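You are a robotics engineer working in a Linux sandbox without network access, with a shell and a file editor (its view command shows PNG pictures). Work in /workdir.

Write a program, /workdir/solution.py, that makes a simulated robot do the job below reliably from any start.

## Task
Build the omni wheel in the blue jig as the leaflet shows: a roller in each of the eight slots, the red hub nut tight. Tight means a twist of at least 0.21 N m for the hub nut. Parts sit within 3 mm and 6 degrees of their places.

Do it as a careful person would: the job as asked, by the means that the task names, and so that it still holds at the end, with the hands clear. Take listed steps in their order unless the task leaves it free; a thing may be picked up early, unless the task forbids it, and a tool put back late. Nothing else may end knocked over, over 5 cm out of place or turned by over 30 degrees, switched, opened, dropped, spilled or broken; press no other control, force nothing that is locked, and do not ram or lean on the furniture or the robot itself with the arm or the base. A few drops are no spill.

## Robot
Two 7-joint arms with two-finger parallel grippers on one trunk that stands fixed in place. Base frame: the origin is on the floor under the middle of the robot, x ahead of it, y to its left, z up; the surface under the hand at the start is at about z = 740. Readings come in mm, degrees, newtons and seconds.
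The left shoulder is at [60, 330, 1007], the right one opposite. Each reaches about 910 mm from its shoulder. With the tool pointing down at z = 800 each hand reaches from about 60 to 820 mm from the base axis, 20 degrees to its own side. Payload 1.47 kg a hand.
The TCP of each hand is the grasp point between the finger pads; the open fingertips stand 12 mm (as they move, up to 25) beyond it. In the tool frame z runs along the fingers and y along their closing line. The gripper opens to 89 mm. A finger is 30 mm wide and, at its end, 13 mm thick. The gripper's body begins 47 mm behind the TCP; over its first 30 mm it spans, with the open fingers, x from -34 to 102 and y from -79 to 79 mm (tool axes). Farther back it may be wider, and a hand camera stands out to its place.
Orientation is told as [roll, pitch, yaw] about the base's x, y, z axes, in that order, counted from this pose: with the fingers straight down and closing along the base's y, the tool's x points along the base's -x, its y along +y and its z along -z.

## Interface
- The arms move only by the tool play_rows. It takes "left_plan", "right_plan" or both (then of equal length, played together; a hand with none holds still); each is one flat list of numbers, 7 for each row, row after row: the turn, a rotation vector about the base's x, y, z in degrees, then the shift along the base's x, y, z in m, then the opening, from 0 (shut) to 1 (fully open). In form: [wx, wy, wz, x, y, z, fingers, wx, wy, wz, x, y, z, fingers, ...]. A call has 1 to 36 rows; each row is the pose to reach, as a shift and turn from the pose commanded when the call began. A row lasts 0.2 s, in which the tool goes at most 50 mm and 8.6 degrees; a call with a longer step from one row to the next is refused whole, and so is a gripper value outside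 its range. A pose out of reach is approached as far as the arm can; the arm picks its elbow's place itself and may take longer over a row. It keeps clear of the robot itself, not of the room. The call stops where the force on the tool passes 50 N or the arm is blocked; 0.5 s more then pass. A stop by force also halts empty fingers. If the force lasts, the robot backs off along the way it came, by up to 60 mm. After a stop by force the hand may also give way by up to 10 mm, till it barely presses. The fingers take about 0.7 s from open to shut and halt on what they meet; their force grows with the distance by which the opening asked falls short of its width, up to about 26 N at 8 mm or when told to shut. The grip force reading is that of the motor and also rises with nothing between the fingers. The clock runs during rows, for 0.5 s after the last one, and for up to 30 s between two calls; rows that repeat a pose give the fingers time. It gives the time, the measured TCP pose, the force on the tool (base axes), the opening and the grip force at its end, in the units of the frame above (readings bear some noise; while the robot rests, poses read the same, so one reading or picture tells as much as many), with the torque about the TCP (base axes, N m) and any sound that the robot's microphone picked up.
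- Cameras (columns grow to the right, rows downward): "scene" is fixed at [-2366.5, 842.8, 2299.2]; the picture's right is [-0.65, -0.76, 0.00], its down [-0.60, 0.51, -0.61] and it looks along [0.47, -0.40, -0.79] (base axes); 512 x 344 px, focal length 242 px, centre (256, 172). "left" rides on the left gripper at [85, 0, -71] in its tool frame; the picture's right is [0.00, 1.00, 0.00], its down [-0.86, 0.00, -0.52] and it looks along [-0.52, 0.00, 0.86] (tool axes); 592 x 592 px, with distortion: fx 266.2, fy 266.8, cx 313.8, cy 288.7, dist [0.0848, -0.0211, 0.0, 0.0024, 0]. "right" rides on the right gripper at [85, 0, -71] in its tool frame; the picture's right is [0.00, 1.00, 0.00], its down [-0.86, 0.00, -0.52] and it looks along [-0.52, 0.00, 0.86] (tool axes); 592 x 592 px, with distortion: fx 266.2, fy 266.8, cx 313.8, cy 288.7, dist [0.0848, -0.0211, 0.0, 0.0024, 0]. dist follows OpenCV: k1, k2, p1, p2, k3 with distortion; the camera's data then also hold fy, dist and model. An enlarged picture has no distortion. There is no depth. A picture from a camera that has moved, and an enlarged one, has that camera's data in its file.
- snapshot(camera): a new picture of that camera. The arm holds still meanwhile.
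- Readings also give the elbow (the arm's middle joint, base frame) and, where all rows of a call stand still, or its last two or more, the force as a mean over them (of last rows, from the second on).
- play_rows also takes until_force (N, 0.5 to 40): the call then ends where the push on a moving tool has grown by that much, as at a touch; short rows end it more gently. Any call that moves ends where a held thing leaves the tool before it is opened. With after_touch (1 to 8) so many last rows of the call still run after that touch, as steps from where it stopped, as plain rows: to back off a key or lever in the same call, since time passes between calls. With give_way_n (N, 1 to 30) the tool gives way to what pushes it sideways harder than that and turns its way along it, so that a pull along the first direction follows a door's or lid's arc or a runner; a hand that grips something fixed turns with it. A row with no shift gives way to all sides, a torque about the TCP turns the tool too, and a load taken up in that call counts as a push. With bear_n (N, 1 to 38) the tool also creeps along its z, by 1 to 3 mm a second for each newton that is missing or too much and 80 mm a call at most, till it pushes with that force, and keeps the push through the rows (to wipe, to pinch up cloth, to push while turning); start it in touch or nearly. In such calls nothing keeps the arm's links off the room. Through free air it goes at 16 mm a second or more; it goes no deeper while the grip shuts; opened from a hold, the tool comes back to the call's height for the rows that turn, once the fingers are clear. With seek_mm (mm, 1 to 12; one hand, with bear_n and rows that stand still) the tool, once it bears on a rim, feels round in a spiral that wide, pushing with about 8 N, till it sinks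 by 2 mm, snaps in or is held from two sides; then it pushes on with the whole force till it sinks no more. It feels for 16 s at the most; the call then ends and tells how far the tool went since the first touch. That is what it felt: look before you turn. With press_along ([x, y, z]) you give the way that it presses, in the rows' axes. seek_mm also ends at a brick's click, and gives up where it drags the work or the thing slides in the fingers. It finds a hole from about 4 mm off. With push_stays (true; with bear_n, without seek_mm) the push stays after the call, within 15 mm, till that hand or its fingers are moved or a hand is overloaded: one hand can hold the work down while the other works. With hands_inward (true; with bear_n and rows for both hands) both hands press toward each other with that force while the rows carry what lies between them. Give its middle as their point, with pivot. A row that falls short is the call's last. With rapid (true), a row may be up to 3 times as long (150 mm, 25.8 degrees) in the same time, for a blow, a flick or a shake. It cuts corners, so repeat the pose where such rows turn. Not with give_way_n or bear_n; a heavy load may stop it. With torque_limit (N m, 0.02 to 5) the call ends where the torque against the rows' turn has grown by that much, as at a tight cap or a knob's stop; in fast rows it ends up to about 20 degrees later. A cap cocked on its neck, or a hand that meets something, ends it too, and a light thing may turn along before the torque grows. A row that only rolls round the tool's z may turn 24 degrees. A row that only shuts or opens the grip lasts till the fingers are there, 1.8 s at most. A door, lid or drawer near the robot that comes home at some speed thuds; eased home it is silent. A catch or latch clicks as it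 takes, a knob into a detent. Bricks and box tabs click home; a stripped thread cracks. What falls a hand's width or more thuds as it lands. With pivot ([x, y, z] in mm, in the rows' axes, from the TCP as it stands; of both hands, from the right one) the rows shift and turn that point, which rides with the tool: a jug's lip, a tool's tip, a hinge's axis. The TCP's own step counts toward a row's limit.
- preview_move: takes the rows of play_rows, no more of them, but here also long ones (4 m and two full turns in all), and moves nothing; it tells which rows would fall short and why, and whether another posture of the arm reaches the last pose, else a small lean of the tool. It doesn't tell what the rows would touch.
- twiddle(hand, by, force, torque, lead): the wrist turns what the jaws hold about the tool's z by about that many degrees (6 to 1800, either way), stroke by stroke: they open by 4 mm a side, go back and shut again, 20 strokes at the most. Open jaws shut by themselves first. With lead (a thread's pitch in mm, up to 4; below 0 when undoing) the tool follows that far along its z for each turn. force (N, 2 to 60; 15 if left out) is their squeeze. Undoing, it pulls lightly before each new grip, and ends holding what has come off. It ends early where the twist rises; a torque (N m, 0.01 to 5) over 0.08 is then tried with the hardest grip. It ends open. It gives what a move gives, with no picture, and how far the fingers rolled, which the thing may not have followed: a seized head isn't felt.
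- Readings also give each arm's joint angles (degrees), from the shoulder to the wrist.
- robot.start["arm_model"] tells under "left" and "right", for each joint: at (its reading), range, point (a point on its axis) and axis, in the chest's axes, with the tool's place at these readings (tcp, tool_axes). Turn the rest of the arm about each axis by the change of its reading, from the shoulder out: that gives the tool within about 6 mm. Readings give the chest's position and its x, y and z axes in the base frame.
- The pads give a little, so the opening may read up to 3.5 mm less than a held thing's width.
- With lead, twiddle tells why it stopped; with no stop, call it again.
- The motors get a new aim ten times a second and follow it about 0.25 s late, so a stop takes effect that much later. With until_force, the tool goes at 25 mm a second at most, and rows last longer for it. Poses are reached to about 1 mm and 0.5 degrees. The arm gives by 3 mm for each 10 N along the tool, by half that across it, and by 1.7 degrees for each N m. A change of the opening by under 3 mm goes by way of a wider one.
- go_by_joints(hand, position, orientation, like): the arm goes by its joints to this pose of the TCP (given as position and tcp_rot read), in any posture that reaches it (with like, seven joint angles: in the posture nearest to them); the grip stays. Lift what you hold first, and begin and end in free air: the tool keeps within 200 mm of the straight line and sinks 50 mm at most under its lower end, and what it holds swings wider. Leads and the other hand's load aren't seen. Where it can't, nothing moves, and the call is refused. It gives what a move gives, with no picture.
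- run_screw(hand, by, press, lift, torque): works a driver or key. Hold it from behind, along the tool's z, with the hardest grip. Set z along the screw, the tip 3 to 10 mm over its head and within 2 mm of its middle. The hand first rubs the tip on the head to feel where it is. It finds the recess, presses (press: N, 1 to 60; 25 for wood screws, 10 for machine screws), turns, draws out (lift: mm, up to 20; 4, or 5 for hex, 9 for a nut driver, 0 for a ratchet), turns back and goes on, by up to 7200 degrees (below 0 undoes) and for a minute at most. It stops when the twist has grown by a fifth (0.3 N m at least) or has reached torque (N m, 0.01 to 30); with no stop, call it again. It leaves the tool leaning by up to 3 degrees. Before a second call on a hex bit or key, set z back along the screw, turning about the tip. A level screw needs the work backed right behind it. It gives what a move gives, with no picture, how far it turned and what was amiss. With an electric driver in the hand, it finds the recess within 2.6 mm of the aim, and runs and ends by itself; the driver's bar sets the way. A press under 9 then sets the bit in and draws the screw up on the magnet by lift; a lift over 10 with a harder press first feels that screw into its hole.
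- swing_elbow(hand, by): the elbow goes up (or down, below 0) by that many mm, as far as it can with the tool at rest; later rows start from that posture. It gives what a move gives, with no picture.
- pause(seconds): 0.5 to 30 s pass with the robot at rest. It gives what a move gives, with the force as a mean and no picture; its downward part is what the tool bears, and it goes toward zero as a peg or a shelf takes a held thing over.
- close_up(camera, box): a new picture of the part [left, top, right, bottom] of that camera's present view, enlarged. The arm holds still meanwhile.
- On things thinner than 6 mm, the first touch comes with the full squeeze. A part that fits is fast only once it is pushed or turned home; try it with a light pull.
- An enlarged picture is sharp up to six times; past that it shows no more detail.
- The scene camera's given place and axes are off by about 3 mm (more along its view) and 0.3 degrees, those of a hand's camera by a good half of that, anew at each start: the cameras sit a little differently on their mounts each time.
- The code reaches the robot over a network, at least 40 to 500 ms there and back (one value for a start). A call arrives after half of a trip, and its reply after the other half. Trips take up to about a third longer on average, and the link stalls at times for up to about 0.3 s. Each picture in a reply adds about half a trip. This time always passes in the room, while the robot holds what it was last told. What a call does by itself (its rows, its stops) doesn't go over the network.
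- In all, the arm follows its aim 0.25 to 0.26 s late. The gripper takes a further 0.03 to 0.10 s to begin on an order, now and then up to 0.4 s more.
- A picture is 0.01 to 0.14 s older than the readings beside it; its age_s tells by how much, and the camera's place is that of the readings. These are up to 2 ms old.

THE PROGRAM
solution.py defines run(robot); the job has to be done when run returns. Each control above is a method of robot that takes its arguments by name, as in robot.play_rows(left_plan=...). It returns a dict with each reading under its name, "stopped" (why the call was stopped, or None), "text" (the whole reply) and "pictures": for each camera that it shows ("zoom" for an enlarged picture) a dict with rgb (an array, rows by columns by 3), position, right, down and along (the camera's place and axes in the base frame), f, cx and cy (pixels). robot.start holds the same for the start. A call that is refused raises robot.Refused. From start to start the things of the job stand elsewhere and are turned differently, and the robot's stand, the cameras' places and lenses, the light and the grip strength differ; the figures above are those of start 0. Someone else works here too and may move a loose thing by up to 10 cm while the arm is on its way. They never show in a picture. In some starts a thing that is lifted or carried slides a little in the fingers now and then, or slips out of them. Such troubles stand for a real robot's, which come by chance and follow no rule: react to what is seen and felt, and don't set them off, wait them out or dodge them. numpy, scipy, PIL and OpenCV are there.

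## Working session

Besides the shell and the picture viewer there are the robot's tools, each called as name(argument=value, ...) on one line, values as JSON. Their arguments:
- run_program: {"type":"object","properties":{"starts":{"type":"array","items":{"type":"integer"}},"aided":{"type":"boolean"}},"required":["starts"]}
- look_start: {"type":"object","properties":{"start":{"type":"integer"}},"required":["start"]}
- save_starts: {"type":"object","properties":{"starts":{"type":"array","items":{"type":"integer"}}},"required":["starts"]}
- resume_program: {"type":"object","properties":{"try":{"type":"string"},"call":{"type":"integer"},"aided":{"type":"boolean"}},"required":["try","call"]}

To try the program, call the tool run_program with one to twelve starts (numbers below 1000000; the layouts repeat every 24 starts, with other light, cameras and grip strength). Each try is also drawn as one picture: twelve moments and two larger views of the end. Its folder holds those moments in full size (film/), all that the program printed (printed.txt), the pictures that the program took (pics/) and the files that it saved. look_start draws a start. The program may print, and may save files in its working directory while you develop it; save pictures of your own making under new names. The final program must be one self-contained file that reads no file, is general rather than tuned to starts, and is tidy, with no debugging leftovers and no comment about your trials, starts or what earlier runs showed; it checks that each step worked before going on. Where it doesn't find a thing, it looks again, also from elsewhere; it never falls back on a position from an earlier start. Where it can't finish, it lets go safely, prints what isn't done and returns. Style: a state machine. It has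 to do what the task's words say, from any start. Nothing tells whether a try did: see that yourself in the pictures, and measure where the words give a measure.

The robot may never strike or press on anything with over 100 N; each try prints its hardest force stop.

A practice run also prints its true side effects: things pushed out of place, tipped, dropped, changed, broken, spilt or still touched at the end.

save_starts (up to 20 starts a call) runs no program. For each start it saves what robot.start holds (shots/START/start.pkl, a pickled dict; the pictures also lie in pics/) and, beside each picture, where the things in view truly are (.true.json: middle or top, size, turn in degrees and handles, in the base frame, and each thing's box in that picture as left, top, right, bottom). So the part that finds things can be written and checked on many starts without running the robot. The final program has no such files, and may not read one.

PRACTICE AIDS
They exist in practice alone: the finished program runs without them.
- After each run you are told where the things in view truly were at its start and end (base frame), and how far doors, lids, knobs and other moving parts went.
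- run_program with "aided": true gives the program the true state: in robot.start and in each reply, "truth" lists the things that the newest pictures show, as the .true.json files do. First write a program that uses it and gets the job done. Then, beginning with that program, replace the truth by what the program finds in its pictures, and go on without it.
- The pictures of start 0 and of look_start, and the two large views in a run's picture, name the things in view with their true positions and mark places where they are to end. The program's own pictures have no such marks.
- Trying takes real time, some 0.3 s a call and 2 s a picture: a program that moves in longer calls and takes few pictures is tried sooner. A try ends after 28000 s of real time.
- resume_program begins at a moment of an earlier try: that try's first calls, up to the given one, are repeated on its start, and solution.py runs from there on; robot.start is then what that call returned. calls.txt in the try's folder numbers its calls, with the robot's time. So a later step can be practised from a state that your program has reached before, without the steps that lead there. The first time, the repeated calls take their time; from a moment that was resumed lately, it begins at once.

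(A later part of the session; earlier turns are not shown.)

```bash
cd /workdir; wc dev/p*.py; cat dev/p6_job.py
```

```text
   396   2041  16069 dev/p1_geometry.py
   230   1558  11872 dev/p2_vision.py
   171   1050   8724 dev/p3_find.py
   373   2089  18482 dev/p4_hand.py
   390   2518  20097 dev/p5_bench.py
   551   2804  26471 dev/p6_job.py
  2111  12060 101715 total

# ---------------------------------------------------------------- the job

State = enum.Enum("State", "SURVEY CALIBRATE INSPECT SEARCH TIDY TAKE_LOWER SET_LOWER TAKE_ROLLER SET_ROLLER "
                           "TAKE_UPPER SET_UPPER TAKE_NUT START_NUT TIGHTEN LOOSEN CHECK_NUT RECOVER LEAVE END")


class Job:
    """The state machine. Each state is a method that returns the next state."""
    MOST_VISITS = {State.SURVEY: 15, State.RECOVER: 18, State.TIDY: 16, State.CHECK_NUT: 8}
    VANTAGES = [pose(540, 170, 1080, 0, -10, 10), pose(610, 40, 1020, 0, 0, -10), pose(610, 380, 1020, 0, 0, 30),
                pose(660, 200, 980, 0, -5, 90), pose(560, 100, 980, 0, 0, 150)]
    THREAD_PITCH, TWIST, TEST_TWIST = 1.75, 0.32, 0.26

    def __init__(self, robot):
        self.robot, self.room = robot, Room()
        self.hands = [Hand(robot, name, self.room) for name in ("left", "right")]
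        self.bench = Bench(self.room)
        self.hand = self.hands[0]
        self.transfer = self.lost_at = None
        self.inspected = self.tight = False
        self.failed_searches = 0

    def run(self):
        state, visits = State.SURVEY, collections.Counter()
        while state is not State.END:
            visits[state] += 1
            if visits[state] > self.MOST_VISITS.get(state, 40):
                state = State.LEAVE
            dbg('STATE', state.name, CALLS[0])  # DBG
            try:
                self.bench.chart_tops()
                state = getattr(self, state.name.lower())()
            except (Trouble, self.robot.Refused) as trouble:
                print(f"{state.name}: {trouble}")
                dbg('TROUBLE', trouble)  # DBG
                state = State.END if state is State.LEAVE else State.RECOVER
        undone = self.undone()
        print("Not done: " + ", ".join(undone) if undone else "The wheel is built and its nut is tight.")

    def undone(self):
        bench = self.bench
        steps = [("the lower plate", bench.wheel is not None),
                 (f"{8 - len(bench.filled)} of the rollers", len(bench.filled) == 8),
                 ("the upper plate", bench.cover is not None), ("the hub nut", bench.nut is not None),
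                 ("tightening the nut", self.tight)]
        return [name for name, done in steps if not done]

    def next_step(self):
        bench, shape = self.bench, self.bench.needed()
        if any(hand.jig is None for hand in self.hands):
            return State.CALIBRATE
        if shape is not ROLLER and bench.lacks(shape):
            return State.SEARCH
        if shape in bench.loose and not bench.lies_ready(shape):
            return State.TIDY
        if bench.wheel is not None and not self.inspected:
            return State.INSPECT
        if bench.lacks(shape):
            return State.SEARCH
        return {LOWER: State.TAKE_LOWER, ROLLER: State.TAKE_ROLLER, UPPER: State.TAKE_UPPER, NUT: State.TAKE_NUT,
                None: State.LEAVE if self.tight else State.TIGHTEN}[shape]

    def use(self, hand):
        """Clears the bench for one hand."""
        for other in self.hands:
            if other is not hand:
                other.park()
        hand.settle()
        self.hand = hand
        return hand

    def nearest_hand(self, place):
        return max(self.hands, key=lambda hand: hand.slack(pose(*place[:2], TABLE + 80)) + 8 * (hand is self.hand))

    # ---- looking round

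    def look_down_on(self, place, distance):
        """Brings a camera over a place. Returns its hand; None if the place is out of reach."""
        hand = self.use(self.nearest_hand(place))
        hand.opening = Hand.OPEN
        viewpoint = hand.best_viewpoint(place, distance)
        if viewpoint is None:
            return None
        hand.travel(viewpoint)
        return hand

    def look_round(self):
        """Yields wide views of the bench from one place after another, each with its hand."""
        if self.lost_at is not None and self.look_down_on(self.lost_at, 270.0):
            yield self.hand, self.hand.snapshot()
        for vantage, hand in itertools.product(self.VANTAGES[1:] + self.VANTAGES[:1], self.hands):
            self.use(hand).opening = Hand.OPEN
            hand.travel(vantage * [1, hand.side, 1, 1, 1, hand.side])
            yield hand, hand.snapshot()

    def survey(self):
        bench = self.bench
        for hand in self.hands:
            vantage = self.VANTAGES[0] * [1, hand.side, 1, 1, 1, hand.side]
            hand.opening = Hand.OPEN
            if hand.pose[2] < TABLE + 220:
                hand.settle()
                hand.travel(vantage)
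            else:
                hand.take_posture(vantage)
        views = [hand.snapshot() for hand in self.hands]
        leaflet = find_leaflet([BenchMap(view, 1.0) for view in views])
        self.room.leaflet = self.room.leaflet if leaflet is None else leaflet
        dbg('leaflet', leaflet)  # DBG
        bench.forget()
        self.inspected = False
        for hand, view in zip(self.hands, views):
            bench.scan(hand, view)
        more = self.look_round()
        while bench.lacks(JIG):
            sight = next(more, None)
            if sight is None:
                raise Trouble("the jig is not found")
            bench.scan(*sight)
        return self.next_step()

    def calibrate(self):
        """Each hand looks at the jig from several sides, to learn how its camera is mounted."""
        jig = self.bench.jig
        hand = self.use(min((hand for hand in self.hands if hand.jig is None), key=lambda h: h.slack(raised(jig, 80))))
        top = raised(jig, JIG_TOP)
        options = hand.viewpoints(top, 175.0) or hand.viewpoints(top, 260.0)
        sightings = []
        for k in np.linspace(0, len(options) - 1, 4).astype(int) if options else ():
            hand.travel(options[k])
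            view = hand.look(top, 36.0)
            found, quality = identify(view, JIG, jig, 9.0, LOOSE)
            if quality > Bench.SURE[JIG]:
                sightings.append((view, found))
        if len(sightings) < 3:
            raise Trouble(f"the {hand.name} camera does not make out the jig")
        found, mount, quality = fit_mount(sightings, JIG, jig, [5, 5, 0.05, 0, 0, 3])
        dbg('calibrate', hand.name, found, mount, quality)  # DBG
        if quality < 0.6:
            raise Trouble(f"the {hand.name} camera's views of the jig disagree")
        hand.jig, hand.mount, self.bench.jig = found, mount, found
        return self.next_step()

    def measure_wheel(self, view, spread=FLAT):
        """Fits the lower plate in the jig, where it has some play."""
        bench, rollers = self.bench, self.bench.seated_rollers()
        guess = np.r_[bench.wheel[:2], TABLE + JIG_TOP - FOOT, 0, 0, bench.wheel[5]]
        guess = search(view, LOWER, turned(guess, np.arange(-4.5, 4.6, 1.5)), grid_of(2.0, 1.0), rollers)
        found, quality = fit(view, LOWER, guess, spread, rollers)
        dbg('wheel', self.hand.name, found, round(quality, 2))  # DBG
        keep(view, [(LOWER, found)], 'wheel')  # DBG
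        if quality < 0.4 or abs(found[2] - guess[2]) > 3.0 or tilt_of(found) > 3.0:
            raise Trouble("the lower plate is not seen seated in the jig")
        bench.wheel = found

    def roller_seated(self, view, slot):
        seat = wheel_seat(self.bench.wheel, slot)
        found, quality = roller_near(view, seat, self.bench.around(seat))
        dbg('seated', slot, to_local(seat, found[:3]), wrap(found[3:] - seat[3:]), 1, round(quality, 2))  # DBG
        keep(view, [(ROLLER, found)], f'seated{slot}')  # DBG
        return quality > 0.4 and np.all(np.abs(to_local(seat, found[:3])[:2]) < [2.0, 2.6])

    def measure_cover(self, view):
        """Whether the upper plate lies on the lower one, slot over slot."""
        bench, target = self.bench, raised(self.bench.wheel, LOWER_TOP)
        rollers = bench.seated_rollers()
        guess = search(view, UPPER, turned(target, np.arange(-4.5, 4.6, 1.5)), grid_of(2.0, 1.0), rollers)
        found, quality = fit(view, UPPER, guess, FREE, rollers)
        dbg('cover', found, target, round(quality, 2))  # DBG
        keep(view, [(UPPER, found)], 'cover')  # DBG
        if quality < 0.45 or abs(found[2] - target[2]) > 2.0 or tilt_of(found) > 2.5:
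            return False
        bench.wheel[:2], bench.cover = found[:2], found
        return True

    def inspect(self):
        """Looks at what is built so far."""
        bench, top = self.bench, raised(self.bench.wheel, LOWER_TOP)
        if not self.look_down_on(top, 170.0):
            raise Trouble("no camera can be brought over the wheel")
        view = self.hand.look(top, 62.0)
        if bench.cover is None:
            self.measure_wheel(view)
            bench.filled = {slot for slot in range(8) if self.roller_seated(view, slot)}
        elif not self.measure_cover(view) and bench.nut is None:
            bench.cover = None
            raise Trouble("the upper plate has left its place")
        self.inspected = True
        return self.next_step()

    def examine(self, shape, place):
        """Looks from nearby whether a part lies, in whatever way, near a place."""
        place, reach = pose(*place[:2], TABLE + 20), 15 + 1.1 * shape.radius
        if not self.look_down_on(place, 140 + 2 * shape.radius):
            return
        self.bench.scan(self.hand, self.hand.snapshot())
        if self.bench.lacks(shape):
            self.bench.make_out(self.hand.look(place, reach + shape.radius), shape, place, reach)

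    def search(self):
        """Looks for the next part from one place after another, and closely at all that might be it."""
        bench, shape, examined = self.bench, self.bench.needed(), []
        likely = [p for p in (self.lost_at, bench.jig) if p is not None]
        for hand, view in self.look_round():
            bench.scan(hand, view)
            places = bench.suspects(view, shape)[:5]
            for place in likely + places if shape in (LOWER, UPPER) else places + likely:
                if bench.lacks(shape) and all(apart(place, other) > 0.8 * shape.radius for other in examined):
                    examined.append(place)
                    self.examine(shape, place)
            if not bench.lacks(shape):
                return self.next_step()
        return self.start_over(f"the {shape.name} is not found")

    def start_over(self, reason):
        """Takes stock again when a part cannot be had, but not for ever."""
        print(reason.capitalize() + ".")
        self.failed_searches += 1
        return State.SURVEY if self.failed_searches < 3 else State.LEAVE

    # ---- plates and nut

    def pick(self, shape, grasp):
        """Picks up a loose part, after a last look from just above it."""
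        bench, part, hand = self.bench, self.bench.loose[shape], self.use(grasp.hand)
        flat, top = shape is not ROLLER and lies_flat(part), [0, 0, shape.top]
        hand.opening = grasp.opening
        hand.travel(raised(grasp.pose, HOVER))
        view = hand.look(to_base(part, top), shape.radius + 12)
        others = [thing for thing in bench.around(part) if thing[1] is not part]
        if flat:
            found, quality = identify(view, shape, part, 7.0, FLAT, others)
        else:
            found, quality = fit(view, shape, part, FREE, others, (2.5, 1.6, 1.0, 0.6))
            found = at_rest(shape, found, view.eye)
        dbg('pick', shape.name, part, found, round(quality, 2))  # DBG
        keep(view, [(shape, found)], 'pick')  # DBG
        if quality < Bench.SURE[shape] - 0.1 * (not flat) or abs(tilt_of(found) - tilt_of(part)) > 90:
            raise Trouble(f"the {shape.name} is not where it was")
        goal = grasp.pose + pose(*to_base(found, top) - to_base(part, top))
        hand.take(Load(shape, compose(inverse(goal), found), grasp.width), goal, 16.0 if shape is UPPER else 28.0)
        hand.rise(15.0)
        bench.lift(shape)

    def put_down(self):
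        """Sets the load on bare table, as upright as can be and where it is easy to take again."""
        hand, shape = self.hand, self.hand.load.shape
        takers = [h for h in self.hands if h.slack(raised(self.bench.jig, 110)) > 0] or self.hands
        level = np.clip(hand.load.level_pitch(), *PITCHES[[0, -1]])
        slack = 20 if abs(level - hand.load.level_pitch()) < 30 else 110
        spots = sorted(self.bench.free_spots(max(shape.radius + 6, 42.0), hand.pose),
                       key=lambda spot: max(h.slack(raised(spot, 110)) for h in takers) < slack)
        pitches = (level, 0.85 * level, level / 2, 0.0, level + 12, level - 12)
        goals = (resting_pose(hand, spot, pitch) for pitch in pitches for spot in spots)
        goal = next((goal for goal in goals if goal is not None), None)
        if goal is None:
            raise Trouble(f"there is no room to set down the {shape.name}")
        hand.travel(raised(goal, 30.0))
        hand.feel(raised(goal, -8.0), 2.5, 3.0)
        place = pose(*compose(hand.pose, hand.load.hold)[:2], TABLE)
        dbg('put down', compose(hand.pose, hand.load.hold))  # DBG
        hand.release(6.0)
        hand.rise(HOVER)
        return place

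    def tidy(self):
        """Moves the next part to where it stands upright and within easy reach."""
        shape = self.bench.needed()
        part = self.bench.loose[shape]
        small = shape in (ROLLER, NUT)
        grasp = plan_small_grasp(self.hands, shape, part) if small else plan_grasp(self.hands, shape, part, LEANS)
        dbg('tidy', shape.name, part, grasp and (grasp[0].name, grasp[1]))  # DBG
        if grasp is None:
            return self.start_over(f"the {shape.name} lies where the fingers cannot take it")
        self.pick(shape, grasp)
        self.hand.measure_load()
        self.lost_at = self.put_down()
        self.examine(shape, self.lost_at)
        return self.next_step()

    def fetch(self, shape, target, leans):
        """Picks up a part with a hand that can bring it to a target. Returns whether there was one."""
        grasp = plan_grasp(self.hands, shape, self.bench.loose[shape], leans, target)
        dbg('fetch', shape.name, grasp and (grasp[0].name, grasp[1]))  # DBG
        if grasp is not None:
            self.pick(shape, grasp)
        return grasp is not None

    def lower_onto(self, target, turns, hover, entry, seeking):
        """Brings the load down on a target, turned by one of the turns. Returns how far above it that ended.

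        The load is measured at the hover height; from the entry height on it may meet something.
        """
        hand = self.hand

        def goal():
            best = handiest(hand, [compose(p, inverse(hand.load.hold)) for p in turned(target, turns)])
            if best is None:
                raise Trouble(f"the {hand.name} hand cannot bring the {hand.load.shape.name} to its place")
            return best

        hand.travel(raised(goal(), hover))
        hand.measure_load()
        end = goal()
        if apart(hand.aim, end) + abs(wrap(hand.aim[5] - end[5])) > 4:
            hand.travel(raised(end, hover))
        hand.move(raised(end, entry + 5), 12.0)
        hand.feel(raised(end, -2.5), 4.0, 2.0)
        if seeking and hand.pose[2] > end[2] + 2.0 and hand.holds():
            hand.seek(6.0)
        if end[2] + 1.5 < hand.pose[2] < end[2] + entry - 2.5 and hand.holds():
            hand.feel(raised(hand.aim, end[2] - 2.5 - hand.aim[2]), 8.0, 2.0)
        dbg('lowered', compose(hand.pose, hand.load.hold), 'target', target, hand.force)  # DBG
        if not hand.holds():
            raise Trouble(f"the {hand.load.shape.name} has left the fingers")
        return hand.pose[2] - end[2]

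    def take_lower(self):
        return State.SET_LOWER if self.fetch(LOWER, raised(self.bench.jig, JIG_TOP - FOOT), LEANS) else State.TIDY

    def set_lower(self):
        """The square foot under the plate cannot be seen, so both ways that it may stand are tried."""
        hand = self.hand
        target = raised(hand.jig, JIG_TOP - FOOT)
        turns = np.arange(0.0, 360.0, 90.0)
        if not any(self.lower_onto(target, turns + 45.0 * k, 35.0, FOOT, seeking=k > 5) < 3.0 for k in range(8)):
            raise Trouble("the lower plate's foot does not enter the jig")
        self.bench.wheel = compose(hand.pose, hand.load.hold)
        hand.release(8.0)
        hand.rise(55.0)
        try:
            self.measure_wheel(hand.look(raised(self.bench.wheel, LOWER_TOP), 60.0), FREE)
        except Trouble:
            self.bench.wheel = None
            raise
        self.inspected = True
        return self.next_step()

    # ---- rollers

    def plan_transfer(self):
        """A roller's way to an empty slot; where one hand cannot go all the way, the other takes over."""
        bench = self.bench
        sources = [bench.loose[ROLLER]] if ROLLER in bench.loose else bench.rollers
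        empty = [slot for slot in range(8) if slot not in bench.filled]
        hands = sorted(self.hands, key=lambda hand: -min(hand.slack(raised(p, 30)) for p in sources))
        for hand in hands:
            transfer = Transfer.plan(hand, sources, empty, bench.wheel)
            if transfer:
                return transfer
        refillable = [slot for slot in bench.filled if Transfer.plan(hands[0], sources, [slot], bench.wheel)]
        return Transfer.plan(hands[1], [wheel_seat(bench.wheel, slot) for slot in refillable], empty, bench.wheel)

    def take_roller(self):
        bench = self.bench
        transfer = self.transfer = self.plan_transfer()
        if transfer is None:
            if ROLLER not in bench.loose:
                bench.loose[ROLLER] = bench.rollers.pop()
            return State.TIDY
        hand, source = self.use(transfer.hand), transfer.source
        dbg('transfer', hand.name, source, transfer.slot, transfer.hold, transfer.taking, transfer.setting)  # DBG
        hand.opening = ROLLER.grip_width + 9
        hand.travel(raised(roller_grasp(source, transfer.hold, transfer.taking), HOVER))
        view = hand.look(source, 30.0)
        found, quality = roller_near(view, source, bench.around(source), 5.0)
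        dbg('roller', source, found, round(quality, 2))  # DBG
        keep(view, [(ROLLER, found)], 'roller')  # DBG
        if quality < 0.45:
            bench.empty_seats.append(source)
            raise Trouble("the roller is not where it was")
        if source is bench.loose.get(ROLLER):
            bench.lift(ROLLER)
        bench.rollers = [p for p in bench.rollers if p is not source]
        bench.filled = {slot for slot in bench.filled if apart(wheel_seat(bench.wheel, slot), source) > 1}
        grasp = roller_grasp(found, transfer.hold, transfer.taking)
        hand.take(Load(ROLLER, transfer.hold, ROLLER.grip_width), grasp, 14.0)
        hand.load.hold *= [1, 0, 1, 0, 0, 0]
        hand.move(raised(hand.aim, 18.0), 8.0)
        return State.SET_ROLLER

    def set_roller(self):
        bench, transfer, hand = self.bench, self.transfer, self.hand

        def seat():
            return wheel_seat(bench.wheel, transfer.slot)

        def goal():
            return roller_grasp(seat(), hand.load.hold, transfer.setting)

        for _ in range(3):
            hand.travel(raised(goal(), 26.0))
            picture = hand.close_up(seat(), 55.0)
            hand.measure_load(picture)
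            self.measure_wheel(hand.view_of(picture))
            hand.move(raised(goal(), 18.0), 8.0)
            hand.feel(raised(goal(), -0.7), 4.0, 2.0)
            dbg('set', to_local(seat(), to_base(hand.pose, hand.load.hold[:3])), hand.force)  # DBG
            if hand.pose[2] - goal()[2] < 1.8:
                break
        else:
            raise Trouble("the roller does not go down into its slot")
        hand.release(2.5)
        hand.rise(HOVER)
        bench.filled.add(transfer.slot)
        view = hand.look(seat(), 50.0)
        self.measure_wheel(view)
        if not self.roller_seated(view, transfer.slot):
            bench.filled.remove(transfer.slot)
            raise Trouble("the roller is not seen seated in its slot")
        self.inspected = len(bench.filled) < 8
        return self.next_step()

    # ---- closing the wheel

    def take_upper(self):
        return State.SET_UPPER if self.fetch(UPPER, raised(self.bench.wheel, LOWER_TOP), LEANS) else State.TIDY

    def set_upper(self):
        hand, target = self.hand, raised(self.bench.wheel, LOWER_TOP)
        turns, entry = np.arange(0.0, 360.0, 45.0), STUD_TOP - LOWER_TOP
        if not any(self.lower_onto(target, turns, entry + 9, entry, seeking=k > 1) < 1.8 for k in range(4)):
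            raise Trouble("the upper plate does not go down on the rollers")
        hand.release(4.0)
        hand.rise(55.0)
        if not self.measure_cover(hand.look(raised(target, UPPER_TOP), 60.0)):
            raise Trouble("the upper plate is not seen lying on the lower one")
        return self.next_step()

    def take_nut(self):
        return State.START_NUT if self.fetch(NUT, raised(self.bench.wheel, STUD_TOP), [0.0]) else State.TIDY

    def start_nut(self):
        hand, target = self.hand, raised(self.bench.wheel, STUD_TOP - 2.3)
        turns = np.arange(0.0, 360.0, 10.0)
        if not any(self.lower_onto(target, turns, 12.0, 3.0, seeking=False) < 1.4 for _ in range(4)):
            raise Trouble("the hub nut does not go onto the stud")
        self.bench.nut = compose(hand.pose, hand.load.hold)
        self.turn_nut(360.0, self.THREAD_PITCH, self.TWIST)
        return State.TIGHTEN

    def turn_nut(self, angle, lead, twist):
        """Turns the nut, down for angles above 0. Returns whether it met that twist."""
        hand = self.hand
        hand.load = None
        hand.read(self.robot.twiddle(hand=hand.name, by=angle, lead=lead, torque=twist))
        hand.rebase()
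        dbg('twiddle', hand.pose, hand.width, hand.reply['text'].split('\n')[-4:])  # DBG
        hand.opening = NUT.grip_width + 16
        return "torque" in (hand.reply["stopped"] or "")

    def measure_nut(self):
        """Finds the nut on the stud. Returns the gap between it and the hub."""
        bench = self.bench
        view = self.hand.look(raised(bench.nut, NUT_TOP), 30.0)
        seated = pose(*bench.wheel[:2], bench.wheel[2] + LOWER_TOP + HUB_TOP)
        shifts = lattice([-1, 0, 1], [-1, 0, 1], np.arange(-1.0, 15.0, 0.7))
        guess = search(view, NUT, turned(seated, np.arange(0.0, 30.0, 5.0)), shifts)
        found, quality = fit(view, NUT, guess, [0.6, 0.6, 2.0, 1.0, 1.0, 5.0])
        dbg('nut', found, round(quality, 2), 'gap', round(found[2] - seated[2], 2))  # DBG
        keep(view, [(NUT, found)], 'nut')  # DBG
        if quality < 0.4:
            bench.nut = None
            raise Trouble("the hub nut is not seen on the stud")
        bench.nut = found
        return found[2] - seated[2]

    def reach_for_nut(self):
        """Puts the open fingers round the nut, with the wrist in the middle of its turn. Returns the gap."""
        nut = self.bench.nut
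        hand = self.use(self.nearest_hand(nut))
        hand.opening = NUT.grip_width + 16
        yaw = hand.bearing(nut) + 180 * hand.side
        if apart(hand.pose, nut) > 10:
            hand.travel(raised(upright_grasp(NUT, nut * [1, 1, 1, 0, 0, 1], yaw, 0.0), 20.0))
        gap = self.measure_nut()
        nut = self.bench.nut * [1, 1, 1, 0, 0, 1]
        grasp = hand.wound(upright_grasp(NUT, nut, yaw + wrap(nut[5] - yaw, NUT.period), 0.0))
        hand.follow(np.array([hand.aim, np.r_[grasp[:2], max(grasp[2], hand.aim[2]), grasp[3:]], grasp]))
        return gap

    def tighten(self):
        gaps = []
        for _ in range(9):
            gaps.append(self.reach_for_nut())
            if len(gaps) > 2 and gaps[-3] - gaps[-1] < 1.0 and gaps[-1] > 2.0:
                print("The hub nut does not go down its thread.")
                return State.LOOSEN
            if self.turn_nut(720.0, self.THREAD_PITCH, self.TWIST):
                return State.CHECK_NUT
        raise Trouble("the hub nut does not get tight")

    def check_nut(self):
        """The nut must lie on the hub and stand a test twist."""
        if self.reach_for_nut() > 2.0:
            print("The hub nut binds before it reaches the hub.")
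            return State.LOOSEN
        hand = self.hand
        hand.set_opening(0.0)
        stopped = hand.play(np.linspace(hand.aim, hand.aim - pose(yaw=20.0), 31)[1:], torque_limit=self.TEST_TWIST)
        self.tight = "torque" in (stopped or "")
        hand.set_opening(NUT.grip_width + 16)
        hand.rise(40.0 if self.tight else 1.0)
        return self.next_step()

    def loosen(self):
        """Takes the nut off again, for a new start."""
        for _ in range(5):
            self.reach_for_nut()
            self.turn_nut(-720.0, -self.THREAD_PITCH, 2 * self.TWIST)
            hand = self.hand
            if hand.width < NUT.grip_width + 2:
                hand.opening = 0.0
                hold = pose(z=-finger_length(NUT.grip_width) - NUT.grip_height)
                hand.load, self.bench.nut = Load(NUT, hold, NUT.grip_width), None
                hand.rise(12.0)
                raise Trouble("the hub nut had to be taken off again")
        raise Trouble("the hub nut does not come off")

    # ---- after trouble, and at the end

    def recover(self):
        """Frees the hands, setting down what they hold, and takes stock."""
        hand = self.hand
        hand.read(self.robot.pause(seconds=1.0))
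        hand.rebase()
        self.lost_at = pose(*to_base(hand.pose, [0, 0, -40])[:2], TABLE)
        if hand.grips_something():
            hand.rise(max(0.0, hand.lift_needed(hand.aim)))
            self.lost_at = self.put_down()
        else:
            hand.load = None
            if hand.opening < hand.width - 3:
                hand.set_opening(hand.width + 6)
            hand.rise(max(0.0, hand.lift_needed(hand.aim)))
        return State.SURVEY

    def leave(self):
        """Takes both hands clear; what one still holds is first lowered until it rests."""
        if self.hand.grips_something():
            self.hand.feel(raised(self.hand.aim, TABLE - 5 - self.hand.load.underside(self.hand.aim)), 2.5, 3.0)
            self.hand.release(6.0)
        for hand in sorted(self.hands, key=lambda hand: hand is self.hand):
            hand.park()
        return State.END


def run(robot):
    robot = Counting(robot)  # DBG
    Job(robot).run()
```

```bash
cd /workdir; ls runs/026_start57 | head -30; ls runs/026_start57 | wc -l; grep -n "STATE SET_UPPER" runs/026_start57/log.txt; awk '/STATE SET_UPPER/{f=1} f' runs/026_start57/log.txt | cut -c1-260 | head -120
```

```text
k0005_scan.jpg
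k0006_scan.jpg
k0007_scan.jpg
k0008_scan.jpg
k0009_scan.jpg
k0010_scan.jpg
k0011_scan.jpg
k0031_pick.jpg
k0037_load.jpg
k0042_wheel.jpg
k0045_roller.jpg
k0052_load.jpg
k0052_wheel.jpg
k0057_seated6.jpg
k0057_wheel.jpg
k0059_roller.jpg
k0065_load.jpg
k0065_wheel.jpg
k0070_seated4.jpg
k0070_wheel.jpg
k0072_roller.jpg
k0078_load.jpg
k0078_wheel.jpg
k0083_seated5.jpg
k0083_wheel.jpg
k0085_roller.jpg
k0091_load.jpg
k0091_wheel.jpg
k0096_seated3.jpg
k0096_wheel.jpg
194
255:STATE SET_UPPER 162
STATE SET_UPPER 162
  #163 352.1 l [679.5  50.1 857.5  -0.    0.1 164. ] err [-0.4  0.3  1.   0.  -0.  -0.1] F [ 0.4 -0.2 -0.8] T [-0.04, 0.0, 0.01] w 31.4 J [36, 51, -21, 61, 17, 69]  
load upper plate [  -0.21    0.2   -33.43    0.09    0.05 -119.11] -> [  -0.29   -0.1   -33.17    0.19    0.14 -119.21] 0.88
  #165 354.2 l [679.3  49.9 853.2  -0.    0.2 164.1] err [ 0.9 -0.5  0.4 -0.1 -0.2 -0.2] F [-0.8  0.2  0. ] T [-0.01, 0.0, -0.04] w 31.4 J [36, 51, -21, 61, 17, 69]  
  #166 358.9 l [679.3  49.9 816.7  -0.    0.2 164.1] err [ 0.4 -0.1  2.8  0.  -0.1  0.2] F [-0.6 -0.2  0.6] T [0.0, -0.02, 0.01] w 31.4 J [36, 53, -20, 64, 18, 65] {'until_force': 4.0} ["stopped in row 20 (left hand): the force on the tool changed by as much a
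lowered [680.07  49.8  786.33   0.1    0.09  45.09] target [679.73  49.86 786.07  -0.    -0.    -0.09] [-0.6 -0.2  0.6]
  #167 360.4 l [679.7  49.8 819.5   0.    0.1 164.3] err [0. 0. 0. 0. 0. 0.] F [-0.1 -0.7  0. ] T [-0.02, 0.0, 0.0] w 39.5 J [36, 53, -20, 64, 18, 65]  
  #168 362.4 l [679.7  49.8 874.5   0.    0.1 164.3] err [-0.4  0.  -0.5  0.   0.   0. ] F [-0.9  0.5 -0.8] T [0.0, 0.0, 0.0] w 39.5 J [35, 50, -20, 60, 16, 71]  
cover [679.85  49.59 786.2   -0.08   0.13  -0.69] [679.73  49.86 786.07  -0.    -0.    -0.09] 0.86
STATE TAKE_NUT 169
fetch hub nut ('left', array([706.66, 149.93, 767.68,   0.  ,  -0.  , 130.  ]))
  #170 366.7 l [706.7 149.9 809.7   0.   -0.  130. ] err [ 0.4 -0.4 -0.4 -0.1 -0.1  0.2] F [-0.2  0.   0.4] T [0.0, 0.0, -0.02] w 47.9 J [24, 51, -14, 68, 12, 61]  
pick hub nut [706.66 149.93 740.     0.     0.    26.28] [706.3  150.91 740.26   0.     0.    26.37] 0.93
  #172 370.1 l [706.3 150.9 795.9   0.   -0.  130. ] err [-0.4  0.6  0.2  0.1  0.1 -0.2] F [ 0.2 -0.4  0.1] T [-0.01, 0.0, -0.03] w 47.9 J [24, 51, -13, 69, 12, 59]  
  #173 372.5 l [706.3 150.9 767.9   0.   -0.  130. ] err [ 0.6 -0.9  0.8  0.1  0.1 -0.2] F [0.3 0.5 0. ] T [-0.05, 0.0, 0.0] w 47.9 J [23, 54, -13, 69, 12, 57] {'until_force': 5.0} 
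  #174 373.5 l [706.3 150.9 767.9   0.   -0.  130. ] err [ 0.5  0.4 -0.2  0.1  0.1 -0.2] F [-0.4  0.5  0.2] T [-0.03, -0.03, 0.0] w 47.9 J [25, 54, -15, 69, 14, 57] {'until_force': 5.0} 
  #175 375.2 l [706.5 151.  767.9   0.    0.  129.9] err [ 0.2  0.2 -0.2  0.1  0.1 -0.1] F [ 0.1  0.5 -0.4] T [-0.01, -0.02, -0.03] w 31.3 J [25, 54, -15, 69, 14, 57]  
  #176 376.8 l [706.5 151.1 782.8   0.    0.  129.9] err [-0.  -0.4 -0.3  0.1  0.1 -0.1] F [0.6 0.1 0.4] T [0.02, -0.01, -0.01] w 31.3 J [25, 53, -15, 69, 14, 58]  
STATE START_NUT 176
  #177 380.3 l [680.2  50.1 852.2   0.1   0.1 153.3] err [-2.3 -0.  -0.6 -0.2 -0.   0.1] F [-0.3  1.3 -0.2] T [-0.02, 0.02, -0.01] w 0.0 J [35, 50, -18, 63, 15, 68]  ['stopped in row 9 (left hand): the held thing left the tool; the commanded pose is now the me
TROUBLE the left arm did not get through: stopped in row 9 (left hand): the held thing left the tool; the commanded pose is now the measured one
STATE RECOVER 177
  #179 384.0 l [677.8  50.2 857.3  -0.1   0.  153.4] err [ 0.8 -0.1  0.6  0.   0.1  0. ] F [ 0.  -0.8 -0.5] T [0.02, 0.04, -0.01] w 0.0 J [34, 50, -18, 62, 14, 69]  
STATE SURVEY 179
  #180 389.8 l [ 540.  170. 1080.    0.  -10.   10.] err [-1.   0.9 -0.8  0.   0.1  0. ] F [-0.4  1.1  0.7] T [-0.04, -0.01, 0.01] w 88.8 J [24, -2, -3, 103, -5, 70]  
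leaflet [874.  57. 740.   0.   0.   0.]
scan left hub nut [731.31  64.51] [722.53  64.64 739.9    0.     0.     9.55] [0.21]
scan right hub nut [730.65 116.44] [723.45 114.03 740.46  -0.    -0.    11.38] [0.25]
STATE SEARCH 185
  #186 406.0 r [ 501.3 -674.9 1000.     0.     0.  -128. ] err [ 1.3 -0.6 -1.2 -0.1 -0.2  0.2] F [ 0.   0.2 -0.8] T [-0.01, 0.0, 0.0] w 88.7 J [-7, 20, -36, 89, 12, 74]  
  #187 409.2 l [701.3 101.3 938.6   0.   -0.   65.6] err [ 0.1 -0.5 -0.9  0.1 -0.2  0.2] F [-0.2  0.2 -1.1] T [-0.05, 0.0, 0.0] w 88.8 J [22, 49, -6, 50, 4, 81]  
scan left hub nut [695.51  92.89] [689.52  88.04 741.36  -0.     0.    12.98] [0.19]
  #190 413.9 l [718.7 149.2 862.    0.   -0.   69.1] err [-0.2  0.4  0.6 -0.1  0.  -0.4] F [ 0.8 -1.4 -0.6] T [-0.04, -0.01, -0.02] w 88.8 J [18, 50, -6, 60, 5, 69]  
scan left hub nut [690.36  80.54] [700.27  77.57 741.91  -0.     0.     4.83] [0.23]
make_out hub nut [694.7   87.31] [(array([686.32,  75.35, 796.  , -15.83,  17.26,  -6.14]), 0.93), (array([686.32,  75.34, 796.01, -15.9 ,  17.25,  -6.17]), 0.93), (array([686.31,  75.35, 796.01, -15.88,  17.32,  -6.21]), 0.93)]
STATE TIDY 193
tidy hub nut [686.31  75.35 796.01 -15.88  17.32  -6.21] ('left', array([691.82,  81.44, 823.52,   0.  ,  -9.  ,  52.49]))
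  #194 447.8 l [691.8  81.4 865.5   0.   -9.   52.5] err [ 0.6 -0.5  1.  -0.3  0.   0.2] F [0.1 0.2 0.3] T [-0.02, 0.0, -0.05] w 41.5 J [29, 46, -8, 67, -2, 64]  
pick hub nut [686.31  75.35 796.01 -15.88  17.32  -6.21] [686.42  75.2  796.2  -15.96  17.01  -6.07] 0.92
  #196 450.0 l [691.9  81.3 851.7   0.   -9.   52.5] err [ 0.2 -0.1 -0.3 -0.2  0.   0.3] F [ 0.6  0.2 -0.3] T [0.0, 0.02, 0.01] w 41.5 J [29, 47, -8, 68, -2, 62]  
  #197 452.3 l [691.9  81.3 823.7   0.   -9.   52.5] err [ 0.  -0.   0.8  0.   0.2 -0.2] F [ 0.3  0.3 -1.2] T [0.01, 0.01, -0.01] w 41.5 J [29, 49, -8, 69, -2, 59] {'until_force': 5.0} 
  #198 453.5 l [691.9  81.3 823.7   0.   -9.   52.5] err [ 0.   0.2 -0.   0.   0.2 -0.2] F [ 0.8 -0.4  0.5] T [0.0, -0.02, 0.01] w 41.5 J [29, 49, -8, 69, -2, 59] {'until_force': 5.0} 
  #199 455.0 l [691.9  81.4 823.7   0.   -8.9  52.4] err [-0.1  0.1 -0.1  0.   0.1 -0.1] F [-0.2  1.1 -0.2] T [0.0, 0.01, -0.03] w 31.8 J [29, 49, -8, 69, -2, 59]  
  #200 456.6 l [691.9  81.4 838.7   0.   -8.9  52.4] err [ 0.9 -0.4  0.1  0.   0.1 -0.1] F [-0.1  0.6 -0.4] T [0.02, 0.0, 0.01] w 31.8 J [29, 48, -7, 68, -3, 61]  
load hub nut [-12.45   0.48 -25.9  -24.01  21.45 -61.03] -> [-12.38   0.65 -25.74 -24.05  21.76 -61.04] 0.94
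  #202 460.2 l [647.4 135.9 835.9   0.  -20.3 146.8] err [ 29.1 -24.4   9.1   0.2   4.3 -38.2] F [ 0.2 -0.8 -1. ] T [0.02, 0.01, 0.01] w 0.0 J [31, 57, -17, 50, 2, 83]  ['stopped in row 11 (left hand): the held thing left the tool; the commanded pose is now th
TROUBLE the left arm did not get through: stopped in row 11 (left hand): the held thing left the tool; the commanded pose is now the measured one
STATE RECOVER 202
  #204 463.8 l [676.5 111.4 860.5   0.2 -16.  108.6] err [0.4 0.6 0.3 0.  0.  0. ] F [ 0.5 -0.8  0.6] T [0.01, 0.04, 0.03] w 0.0 J [31, 57, -16, 48, 2, 85]  
STATE SURVEY 204
  #205 468.1 l [ 540.  170. 1080.    0.  -10.   10.] err [-0.4 -0.4 -0.6 -0.1 -0.1  0.5] F [-0.1 -0.1  0.5] T [0.0, 0.03, 0.02] w 89.1 J [28, -2, -7, 103, -5, 70]  
leaflet [874.  57. 740.   0.   0.   0.]
scan left hub nut [730.55  69.77] [731.22  69.46 739.59   0.    -0.    21.93] [0.18]
scan right hub nut [730.05 121.36] [730.   116.94 740.44  -0.     0.    20.52] [0.22]
STATE SEARCH 210
  #211 482.7 r [ 501.3 -674.9 1000.     0.     0.  -128. ] err [ 1.3  2.3 -1.2  0.1 -0.1  0. ] F [-0.5  0.8 -0.7] T [0.02, 0.0, 0.0] w 88.7 J [-16, 17, -25, 90, 7, 73]  
  #212 485.4 l [715.3 158.6 938.6   0.   -0.   41.2] err [ 1.6 -0.4  0.4  0.2  0.2 -0.4] F [0.9 0.1 1. ] T [-0.02, 0.02, -0.03] w 89.1 J [20, 48, -11, 50, 8, 81]  
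scan left hub nut [699.06  73.93] [ 693.1    80.52  759.44 -180.     -0.     16.27] [0.27]
  #215 489.8 l [720.9 124.3 862.    0.    0.   67.2] err [-0.8  0.6 -0.2  0.1  0.   0.3] F [-0.5  0.5 -0.3] T [0.02, 0.03, 0.01] w 89.1 J [24, 53, -14, 54, 12, 72]  
scan left hub nut [690.16  96.27] [699.39  95.18 739.31  -0.     0.     8.4 ] [0.28]
make_out hub nut [694.89  63.25] [(array([687.13,  82.09, 794.63,   9.65,  10.  ,  -0.93]), 0.83), (array([687.08,  82.05, 794.69,   9.52,  10.19,  -0.87]), 0.83), (array([687.15,  82.07, 794.61,   9.52,   9.89,  -1.03]), 0.83)]
STATE TIDY 218
tidy hub nut [687.13  82.09 794.63   9.65  10.    -0.93] ('left', array([685.4 ,  85.94, 822.49,   0.  ,  -9.  , 119.69]))
  #219 523.8 l [685.4  85.9 864.5   0.   -9.  119.7] err [ 0.  -0.5 -0.1 -0.4 -0.1 -0.1] F [ 0.3  0.5 -0.7] T [-0.03, 0.0, -0.02] w 41.6 J [34, 59, -25, 46, 15, 84]  
pick hub nut [687.13  82.09 794.63   9.65  10.    -0.93] [687.01  81.72 795.25   9.65  12.07  -0.55] 0.93
  #221 526.0 l [685.7  85.6 851.    0.   -9.  119.7] err [-0.4  0.3 -0.4  0.3  0.1 -0.2] F [ 0.  -0.9 -0.2] T [-0.02, 0.0, 0.0] w 41.6 J [33, 60, -25, 46, 16, 83]  
  #222 528.2 l [685.7  85.6 823.    0.   -9.  119.7] err [-0.  -0.1 -0.3  0.3  0.1 -0.2] F [-0.2  0.6 -0.9] T [0.01, -0.02, 0.01] w 41.6 J [34, 61, -24, 49, 16, 79] {'until_force': 5.0} 
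  #223 529.6 l [685.7  85.5 822.9   0.1  -9.  119.6] err [-0.1  0.3  0.1 -0.2  0.4 -0. ] F [-0.3 -1.   1.1] T [-0.04, -0.03, 0.01] w 30.9 J [34, 60, -24, 51, 16, 78]  
  #224 531.3 l [685.7  85.6 837.9   0.1  -8.8 119.6] err [-0.8 -0.  -0.  -0.2  0.1 -0. ] F [-0.1  0.3 -0.3] T [0.0, 0.03, -0.01] w 30.9 J [34, 59, -24, 50, 15, 80]  
load hub nut [  -8.13    0.58  -26.51    2.05    7.26 -121.35] -> [  -8.03   -0.21  -27.36    6.4     2.55 -122.22] 0.98
  #226 535.4 l [673.1 158.7 797.    0.    6.8 165. ] err [ 0.9 -0.1  0.   0.  -0.2  0.2] F [-0.5 -1.2 -1.1] T [-0.04, -0.05, 0.0] w 30.9 J [41, 44, -32, 91, 30, 46]  
  #227 538.5 l [673.1 158.7 759.    0.    6.8 165. ] err [ 0.4 -0.3  7.9  0.  -0.3  0.2] F [-0.6  0.1  0.4] T [-0.01, 0.04, 0.01] w 30.9 J [40, 47, -30, 91, 31, 43] {'until_force': 2.5} ["stopped in row 13 (left hand): the force on the tool changed by as much 
put down [684.26 155.77 740.62   0.9   -0.92  42.91]
  #228 540.0 l [673.5 158.4 766.9   0.    6.5 165.2] err [ 0.   0.  -0.1  0.   0.   0. ] F [-0.1  1.  -0.2] T [0.0, 0.02, -0.01] w 43.3 J [40, 47, -30, 91, 31, 43]  
  #229 541.8 l [673.5 158.4 808.8   0.    6.5 165.2] err [-1.   0.8 -0.3  0.   0.   0. ] F [ 0.2  0.2 -0.3] T [0.01, -0.01, -0.03] w 43.3 J [41, 42, -32, 91, 28, 47]  
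  #230 544.0 l [620.4 173.9 862.    0.   -0.  164.4] err [-0.6  0.9  0.4 -0.1  0.1 -0.1] F [ 0.6 -0.3 -0.6] T [-0.01, 0.04, -0.02] w 88.6 J [45, 32, -35, 97, 21, 57]  
scan left hub nut [683.29 156.1 ] [683.81 155.73 740.36   0.     0.    12.17] [0.88]
STATE INSPECT 232
  #233 548.2 l [619.3  77.3 885.2   0.   -0.  155.7] err [-0.2 -1.5 -0.3 -0.1  0.2 -0.3] F [ 0.  -1.1  0.4] T [0.01, -0.01, 0.0] w 88.6 J [48, 36, -32, 86, 20, 63]  
cover [679.78  49.72 786.16  -0.1    0.11  -0.02] [679.85  49.59 786.07  -0.    -0.    -0.09] 0.9
STATE TAKE_NUT 234
fetch hub nut ('left', array([683.81, 155.73, 767.68,   0.  ,  -0.  , 140.  ]))
  #235 552.3 l [683.8 155.7 809.7   0.   -0.  140. ] err [ 0.6  0.3  0.3  0.1 -0.1  0. ] F [0.7 1.1 0. ] T [0.0, -0.01, 0.01] w 47.8 J [34, 48, -27, 77, 23, 60]  
pick hub nut [683.81 155.73 740.     0.     0.    12.17] [684.12 155.7  740.28   0.     0.    12.05] 0.95
  #237 555.4 l [684.1 155.7 796.    0.   -0.  140. ] err [ 0.5 -0.4 -0.8  0.1 -0.1  0. ] F [-0.5 -0.1 -0.5] T [-0.01, 0.02, 0.02] w 47.8 J [34, 49, -27, 77, 24, 58]  
  #238 557.6 l [684.1 155.7 768.    0.   -0.  140. ] err [-1.   0.6 -0.8  0.2 -0.1  0. ] F [-0.3 -0.8  0.2] T [0.03, 0.02, 0.0] w 47.8 J [33, 51, -25, 78, 24, 55] {'until_force': 5.0} 
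  #239 559.1 l [683.7 156.  767.6   0.1  -0.  140. ] err [-0.5  0.4 -0.3  0.  -0.1  0. ] F [ 0.2 -0.7 -0.3] T [-0.01, -0.01, -0.05] w 31.0 J [33, 51, -25, 78, 24, 55]  
  #240 560.7 l [683.5 156.1 782.5   0.1  -0.1 140. ] err [ 0.9  0.3  0.8  0.  -0.   0. ] F [ 0.3 -0.3 -0.5] T [0.02, 0.01, -0.03] w 31.0 J [33, 50, -26, 78, 24, 57]  
STATE START_NUT 240
  #241 563.8 l [678.7  50.2 851.7   0.2  -0.1 147.9] err [-0.2  0.5 -0.2 -0.1  0.2 -0.1] F [-0.3  0.3 -0.1] T [0.03, 0.06, 0.01] w 31.0 J [40, 52, -28, 62, 23, 69]  
load hub nut [  -1.22   -0.29  -26.92    0.04   -0.22 -127.95] -> [  -1.57   -0.15  -26.61    0.04   -0.54 -128.13] 0.99
  #243 565.9 l [678.6  50.5 847.4   0.4  -0.3 148. ] err [-0.   0.5  0.6 -0.   0.   0.3] F [-0.4  0.  -0.5] T [-0.02, -0.02, -0.03] w 31.0 J [39, 53, -28, 61, 23, 70]  
  #244 568.1 l [678.6  50.5 836.9   0.4  -0.3 148. ] err [ 1.2 -0.6  2.5 -0.   0.1  0.3] F [ 0.  -0.9  0.4] T [-0.01, -0.01, 0.03] w 31.0 J [39, 53, -27, 61, 23, 69] {'until_force': 4.0} ["stopped in row 7 (left hand): the force on the tool changed by as much 
lowered [681.04  49.1  812.78  -0.05  -0.1   20.17] target [679.78  49.72 812.77  -0.    -0.    -0.09] [ 0.  -0.9  0.4]
twiddle [679.8  49.  838.3   0.9  -0.2 148.1] 47.1 ['chest position: [0.0, -0.1, 1007.1]', 'chest axes: [[1.0, 0.0, 0.0], [0.0, 1.0, 0.0], [0.0, 0.0, 1.0]]', 'fingers rolled: 360.0', 'strokes: 4']
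STATE TIGHTEN 245
nut [680.55  49.53 811.46   0.09   0.21  19.33] 0.95 gap 9.39
  #247 599.7 l [680.5  49.5 839.1   0.   -0.  169.3] err [-0.1  0.3 -1.  -0.1  0.1 -0.3] F [ 0.8 -0.2  0.2] T [0.03, 0.0, 0.01] w 47.1 J [33, 51, -15, 63, 12, 66]  
twiddle [680.3  49.9 835.6   0.   -0.4 -11.2] 47.1 ['chest position: [0.0, -0.1, 1007.1]', 'chest axes: [[1.0, 0.0, 0.0], [0.0, 1.0, 0.0], [0.0, 0.0, 1.0]]', 'fingers rolled: 720.0', 'strokes: 5']
nut [679.51  49.7  807.75  -0.07  -0.33  18.98] 0.97 gap 5.68
  #250 645.5 l [679.9  49.8 835.6   0.   -0.2  78.9] err [-0.  -0.4  0.3 -0.2 -0.  -0.1] F [0.7 0.5 0.5] T [0.02, -0.02, -0.03] w 47.1 J [17, 51, 12, 63, -10, 66]  
  #251 649.1 l [679.5  49.7 835.4   0.    0.  169. ] err [ 0.4 -0.3 -0.2  0.2  0.   0. ] F [ 0.1 -0.4  0. ] T [0.0, 0.02, 0.03] w 47.1 J [26, 50, -3, 63, 2, 65]  
twiddle [679.2  50.4 832.6  -0.1   0.  -11.4] 47.1 ['chest position: [0.0, -0.1, 1007.1]', 'chest axes: [[1.0, 0.0, 0.0], [0.0, 1.0, 0.0], [0.0, 0.0, 1.0]]', 'fingers rolled: 720.0', 'strokes: 5']
nut [679.55  49.84 804.28  -0.08  -0.3   18.78] 0.97 gap 2.21
  #254 695.1 l [679.4  50.1 832.6  -0.    0.   78.7] err [ 0.2  0.4  0.2 -0.1  0.3 -0.3] F [-1.5  1.  -0.8] T [0.0, 0.0, 0.02] w 47.1 J [15, 51, 15, 64, -13, 65]  
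  #255 698.8 l [679.5  49.8 832.    0.   -0.  168.8] err [-0.1 -0.  -0.5  0.2 -0.2  0.1] F [ 0.4  0.5 -0.4] T [0.02, -0.03, 0.0] w 47.1 J [24, 50, 0, 63, 0, 65]  
twiddle [681.2  50.8 829.8  -0.2   0.  -10.9] 46.9 ['chest position: [0.0, -0.1, 1007.1]', 'chest axes: [[1.0, 0.0, 0.0], [0.0, 1.0, 0.0], [0.0, 0.0, 1.0]]', 'fingers rolled: 720.0', 'strokes: 7']
nut [679.53  49.71 802.38   0.05  -0.34   3.8 ] 0.92 gap 0.31
  #258 760.0 l [679.5  49.7 830.1   0.   -0.  153.8] err [-0.1 -0.8  0.2  0.1 -0.2 -0.4] F [0.  0.5 0.3] T [0.01, 0.02, 0.0] w 46.9 J [22, 51, 3, 63, -2, 65]  
twiddle [680.4  49.7 829.1   0.2  -0.7 153.8] 47.1 ['chest position: [0.0, -0.1, 1007.1]', 'chest axes: [[1.0, 0.0, 0.0], [0.0, 1.0, 0.0], [0.0, 0.0, 1.0]]', 'fingers rolled: 720.0', 'strokes: 6']
nut [680.77  49.56 802.44   0.03   0.2    1.17] 0.95 gap 0.37
  #261 818.4 l [680.8  49.6 830.1   0.   -0.  151.2] err [-0.4 -0.4 -0.5 -0.1  0.   0.3] F [-0.1 -0.2  0.5] T [-0.04, -0.01, 0.0] w 47.1 J [22, 51, 3, 63, -3, 65]  
twiddle [679.9  49.1 829.   -0.3  -0.5 151.6] 47.1 ['chest position: [0.0, -0.1, 1007.1]', 'chest axes: [[1.0, 0.0, 0.0], [0.0, 1.0, 0.0], [0.0, 0.0, 1.0]]', 'fingers rolled: 720.0', 'strokes: 6']
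nut [680.49  49.51 802.24   0.12   0.36  -0.23] 0.95 gap 0.17
  #264 877.7 l [680.5  49.5 829.9   0.   -0.  149.8] err [ 0.7 -0.   0.2 -0.1  0.2 -0.2] F [ 0.6 -0.6  0.1] T [-0.01, 0.01, 0.01] w 47.1 J [22, 51, 3, 63, -3, 65]  
twiddle [680.5  49.5 828.6   0.2  -0.1 151.2] 47.1 ['chest position: [0.0, -0.1, 1007.1]', 'chest axes: [[1.0, 0.0, 0.0], [0.0, 1.0, 0.0], [0.0, 0.0, 1.0]]', 'fingers rolled: 720.0', 'strokes: 6']
nut [680.41  49.55 802.24   0.09   0.3   -1.18] 0.93 gap 0.16
  #267 938.6 l [680.4  49.5 829.9   0.   -0.  148.8] err [ 0.1  0.2 -0.1  0.2 -0.2  0.1] F [ 0.2  0.8 -0.3] T [0.01, -0.03, 0.02] w 47.1 J [21, 51, 4, 63, -3, 65]  
twiddle [678.6  49.3 829.1   0.2   0.  150.3] 47.1 ['chest position: [0.0, -0.1, 1007.1]', 'chest axes: [[1.0, 0.0, 0.0], [0.0, 1.0, 0.0], [0.0, 0.0, 1.0]]', 'fingers rolled: 720.0', 'strokes: 6']
nut [680.44  49.54 802.35   0.07   0.33  -1.79] 0.95 gap 0.28
```

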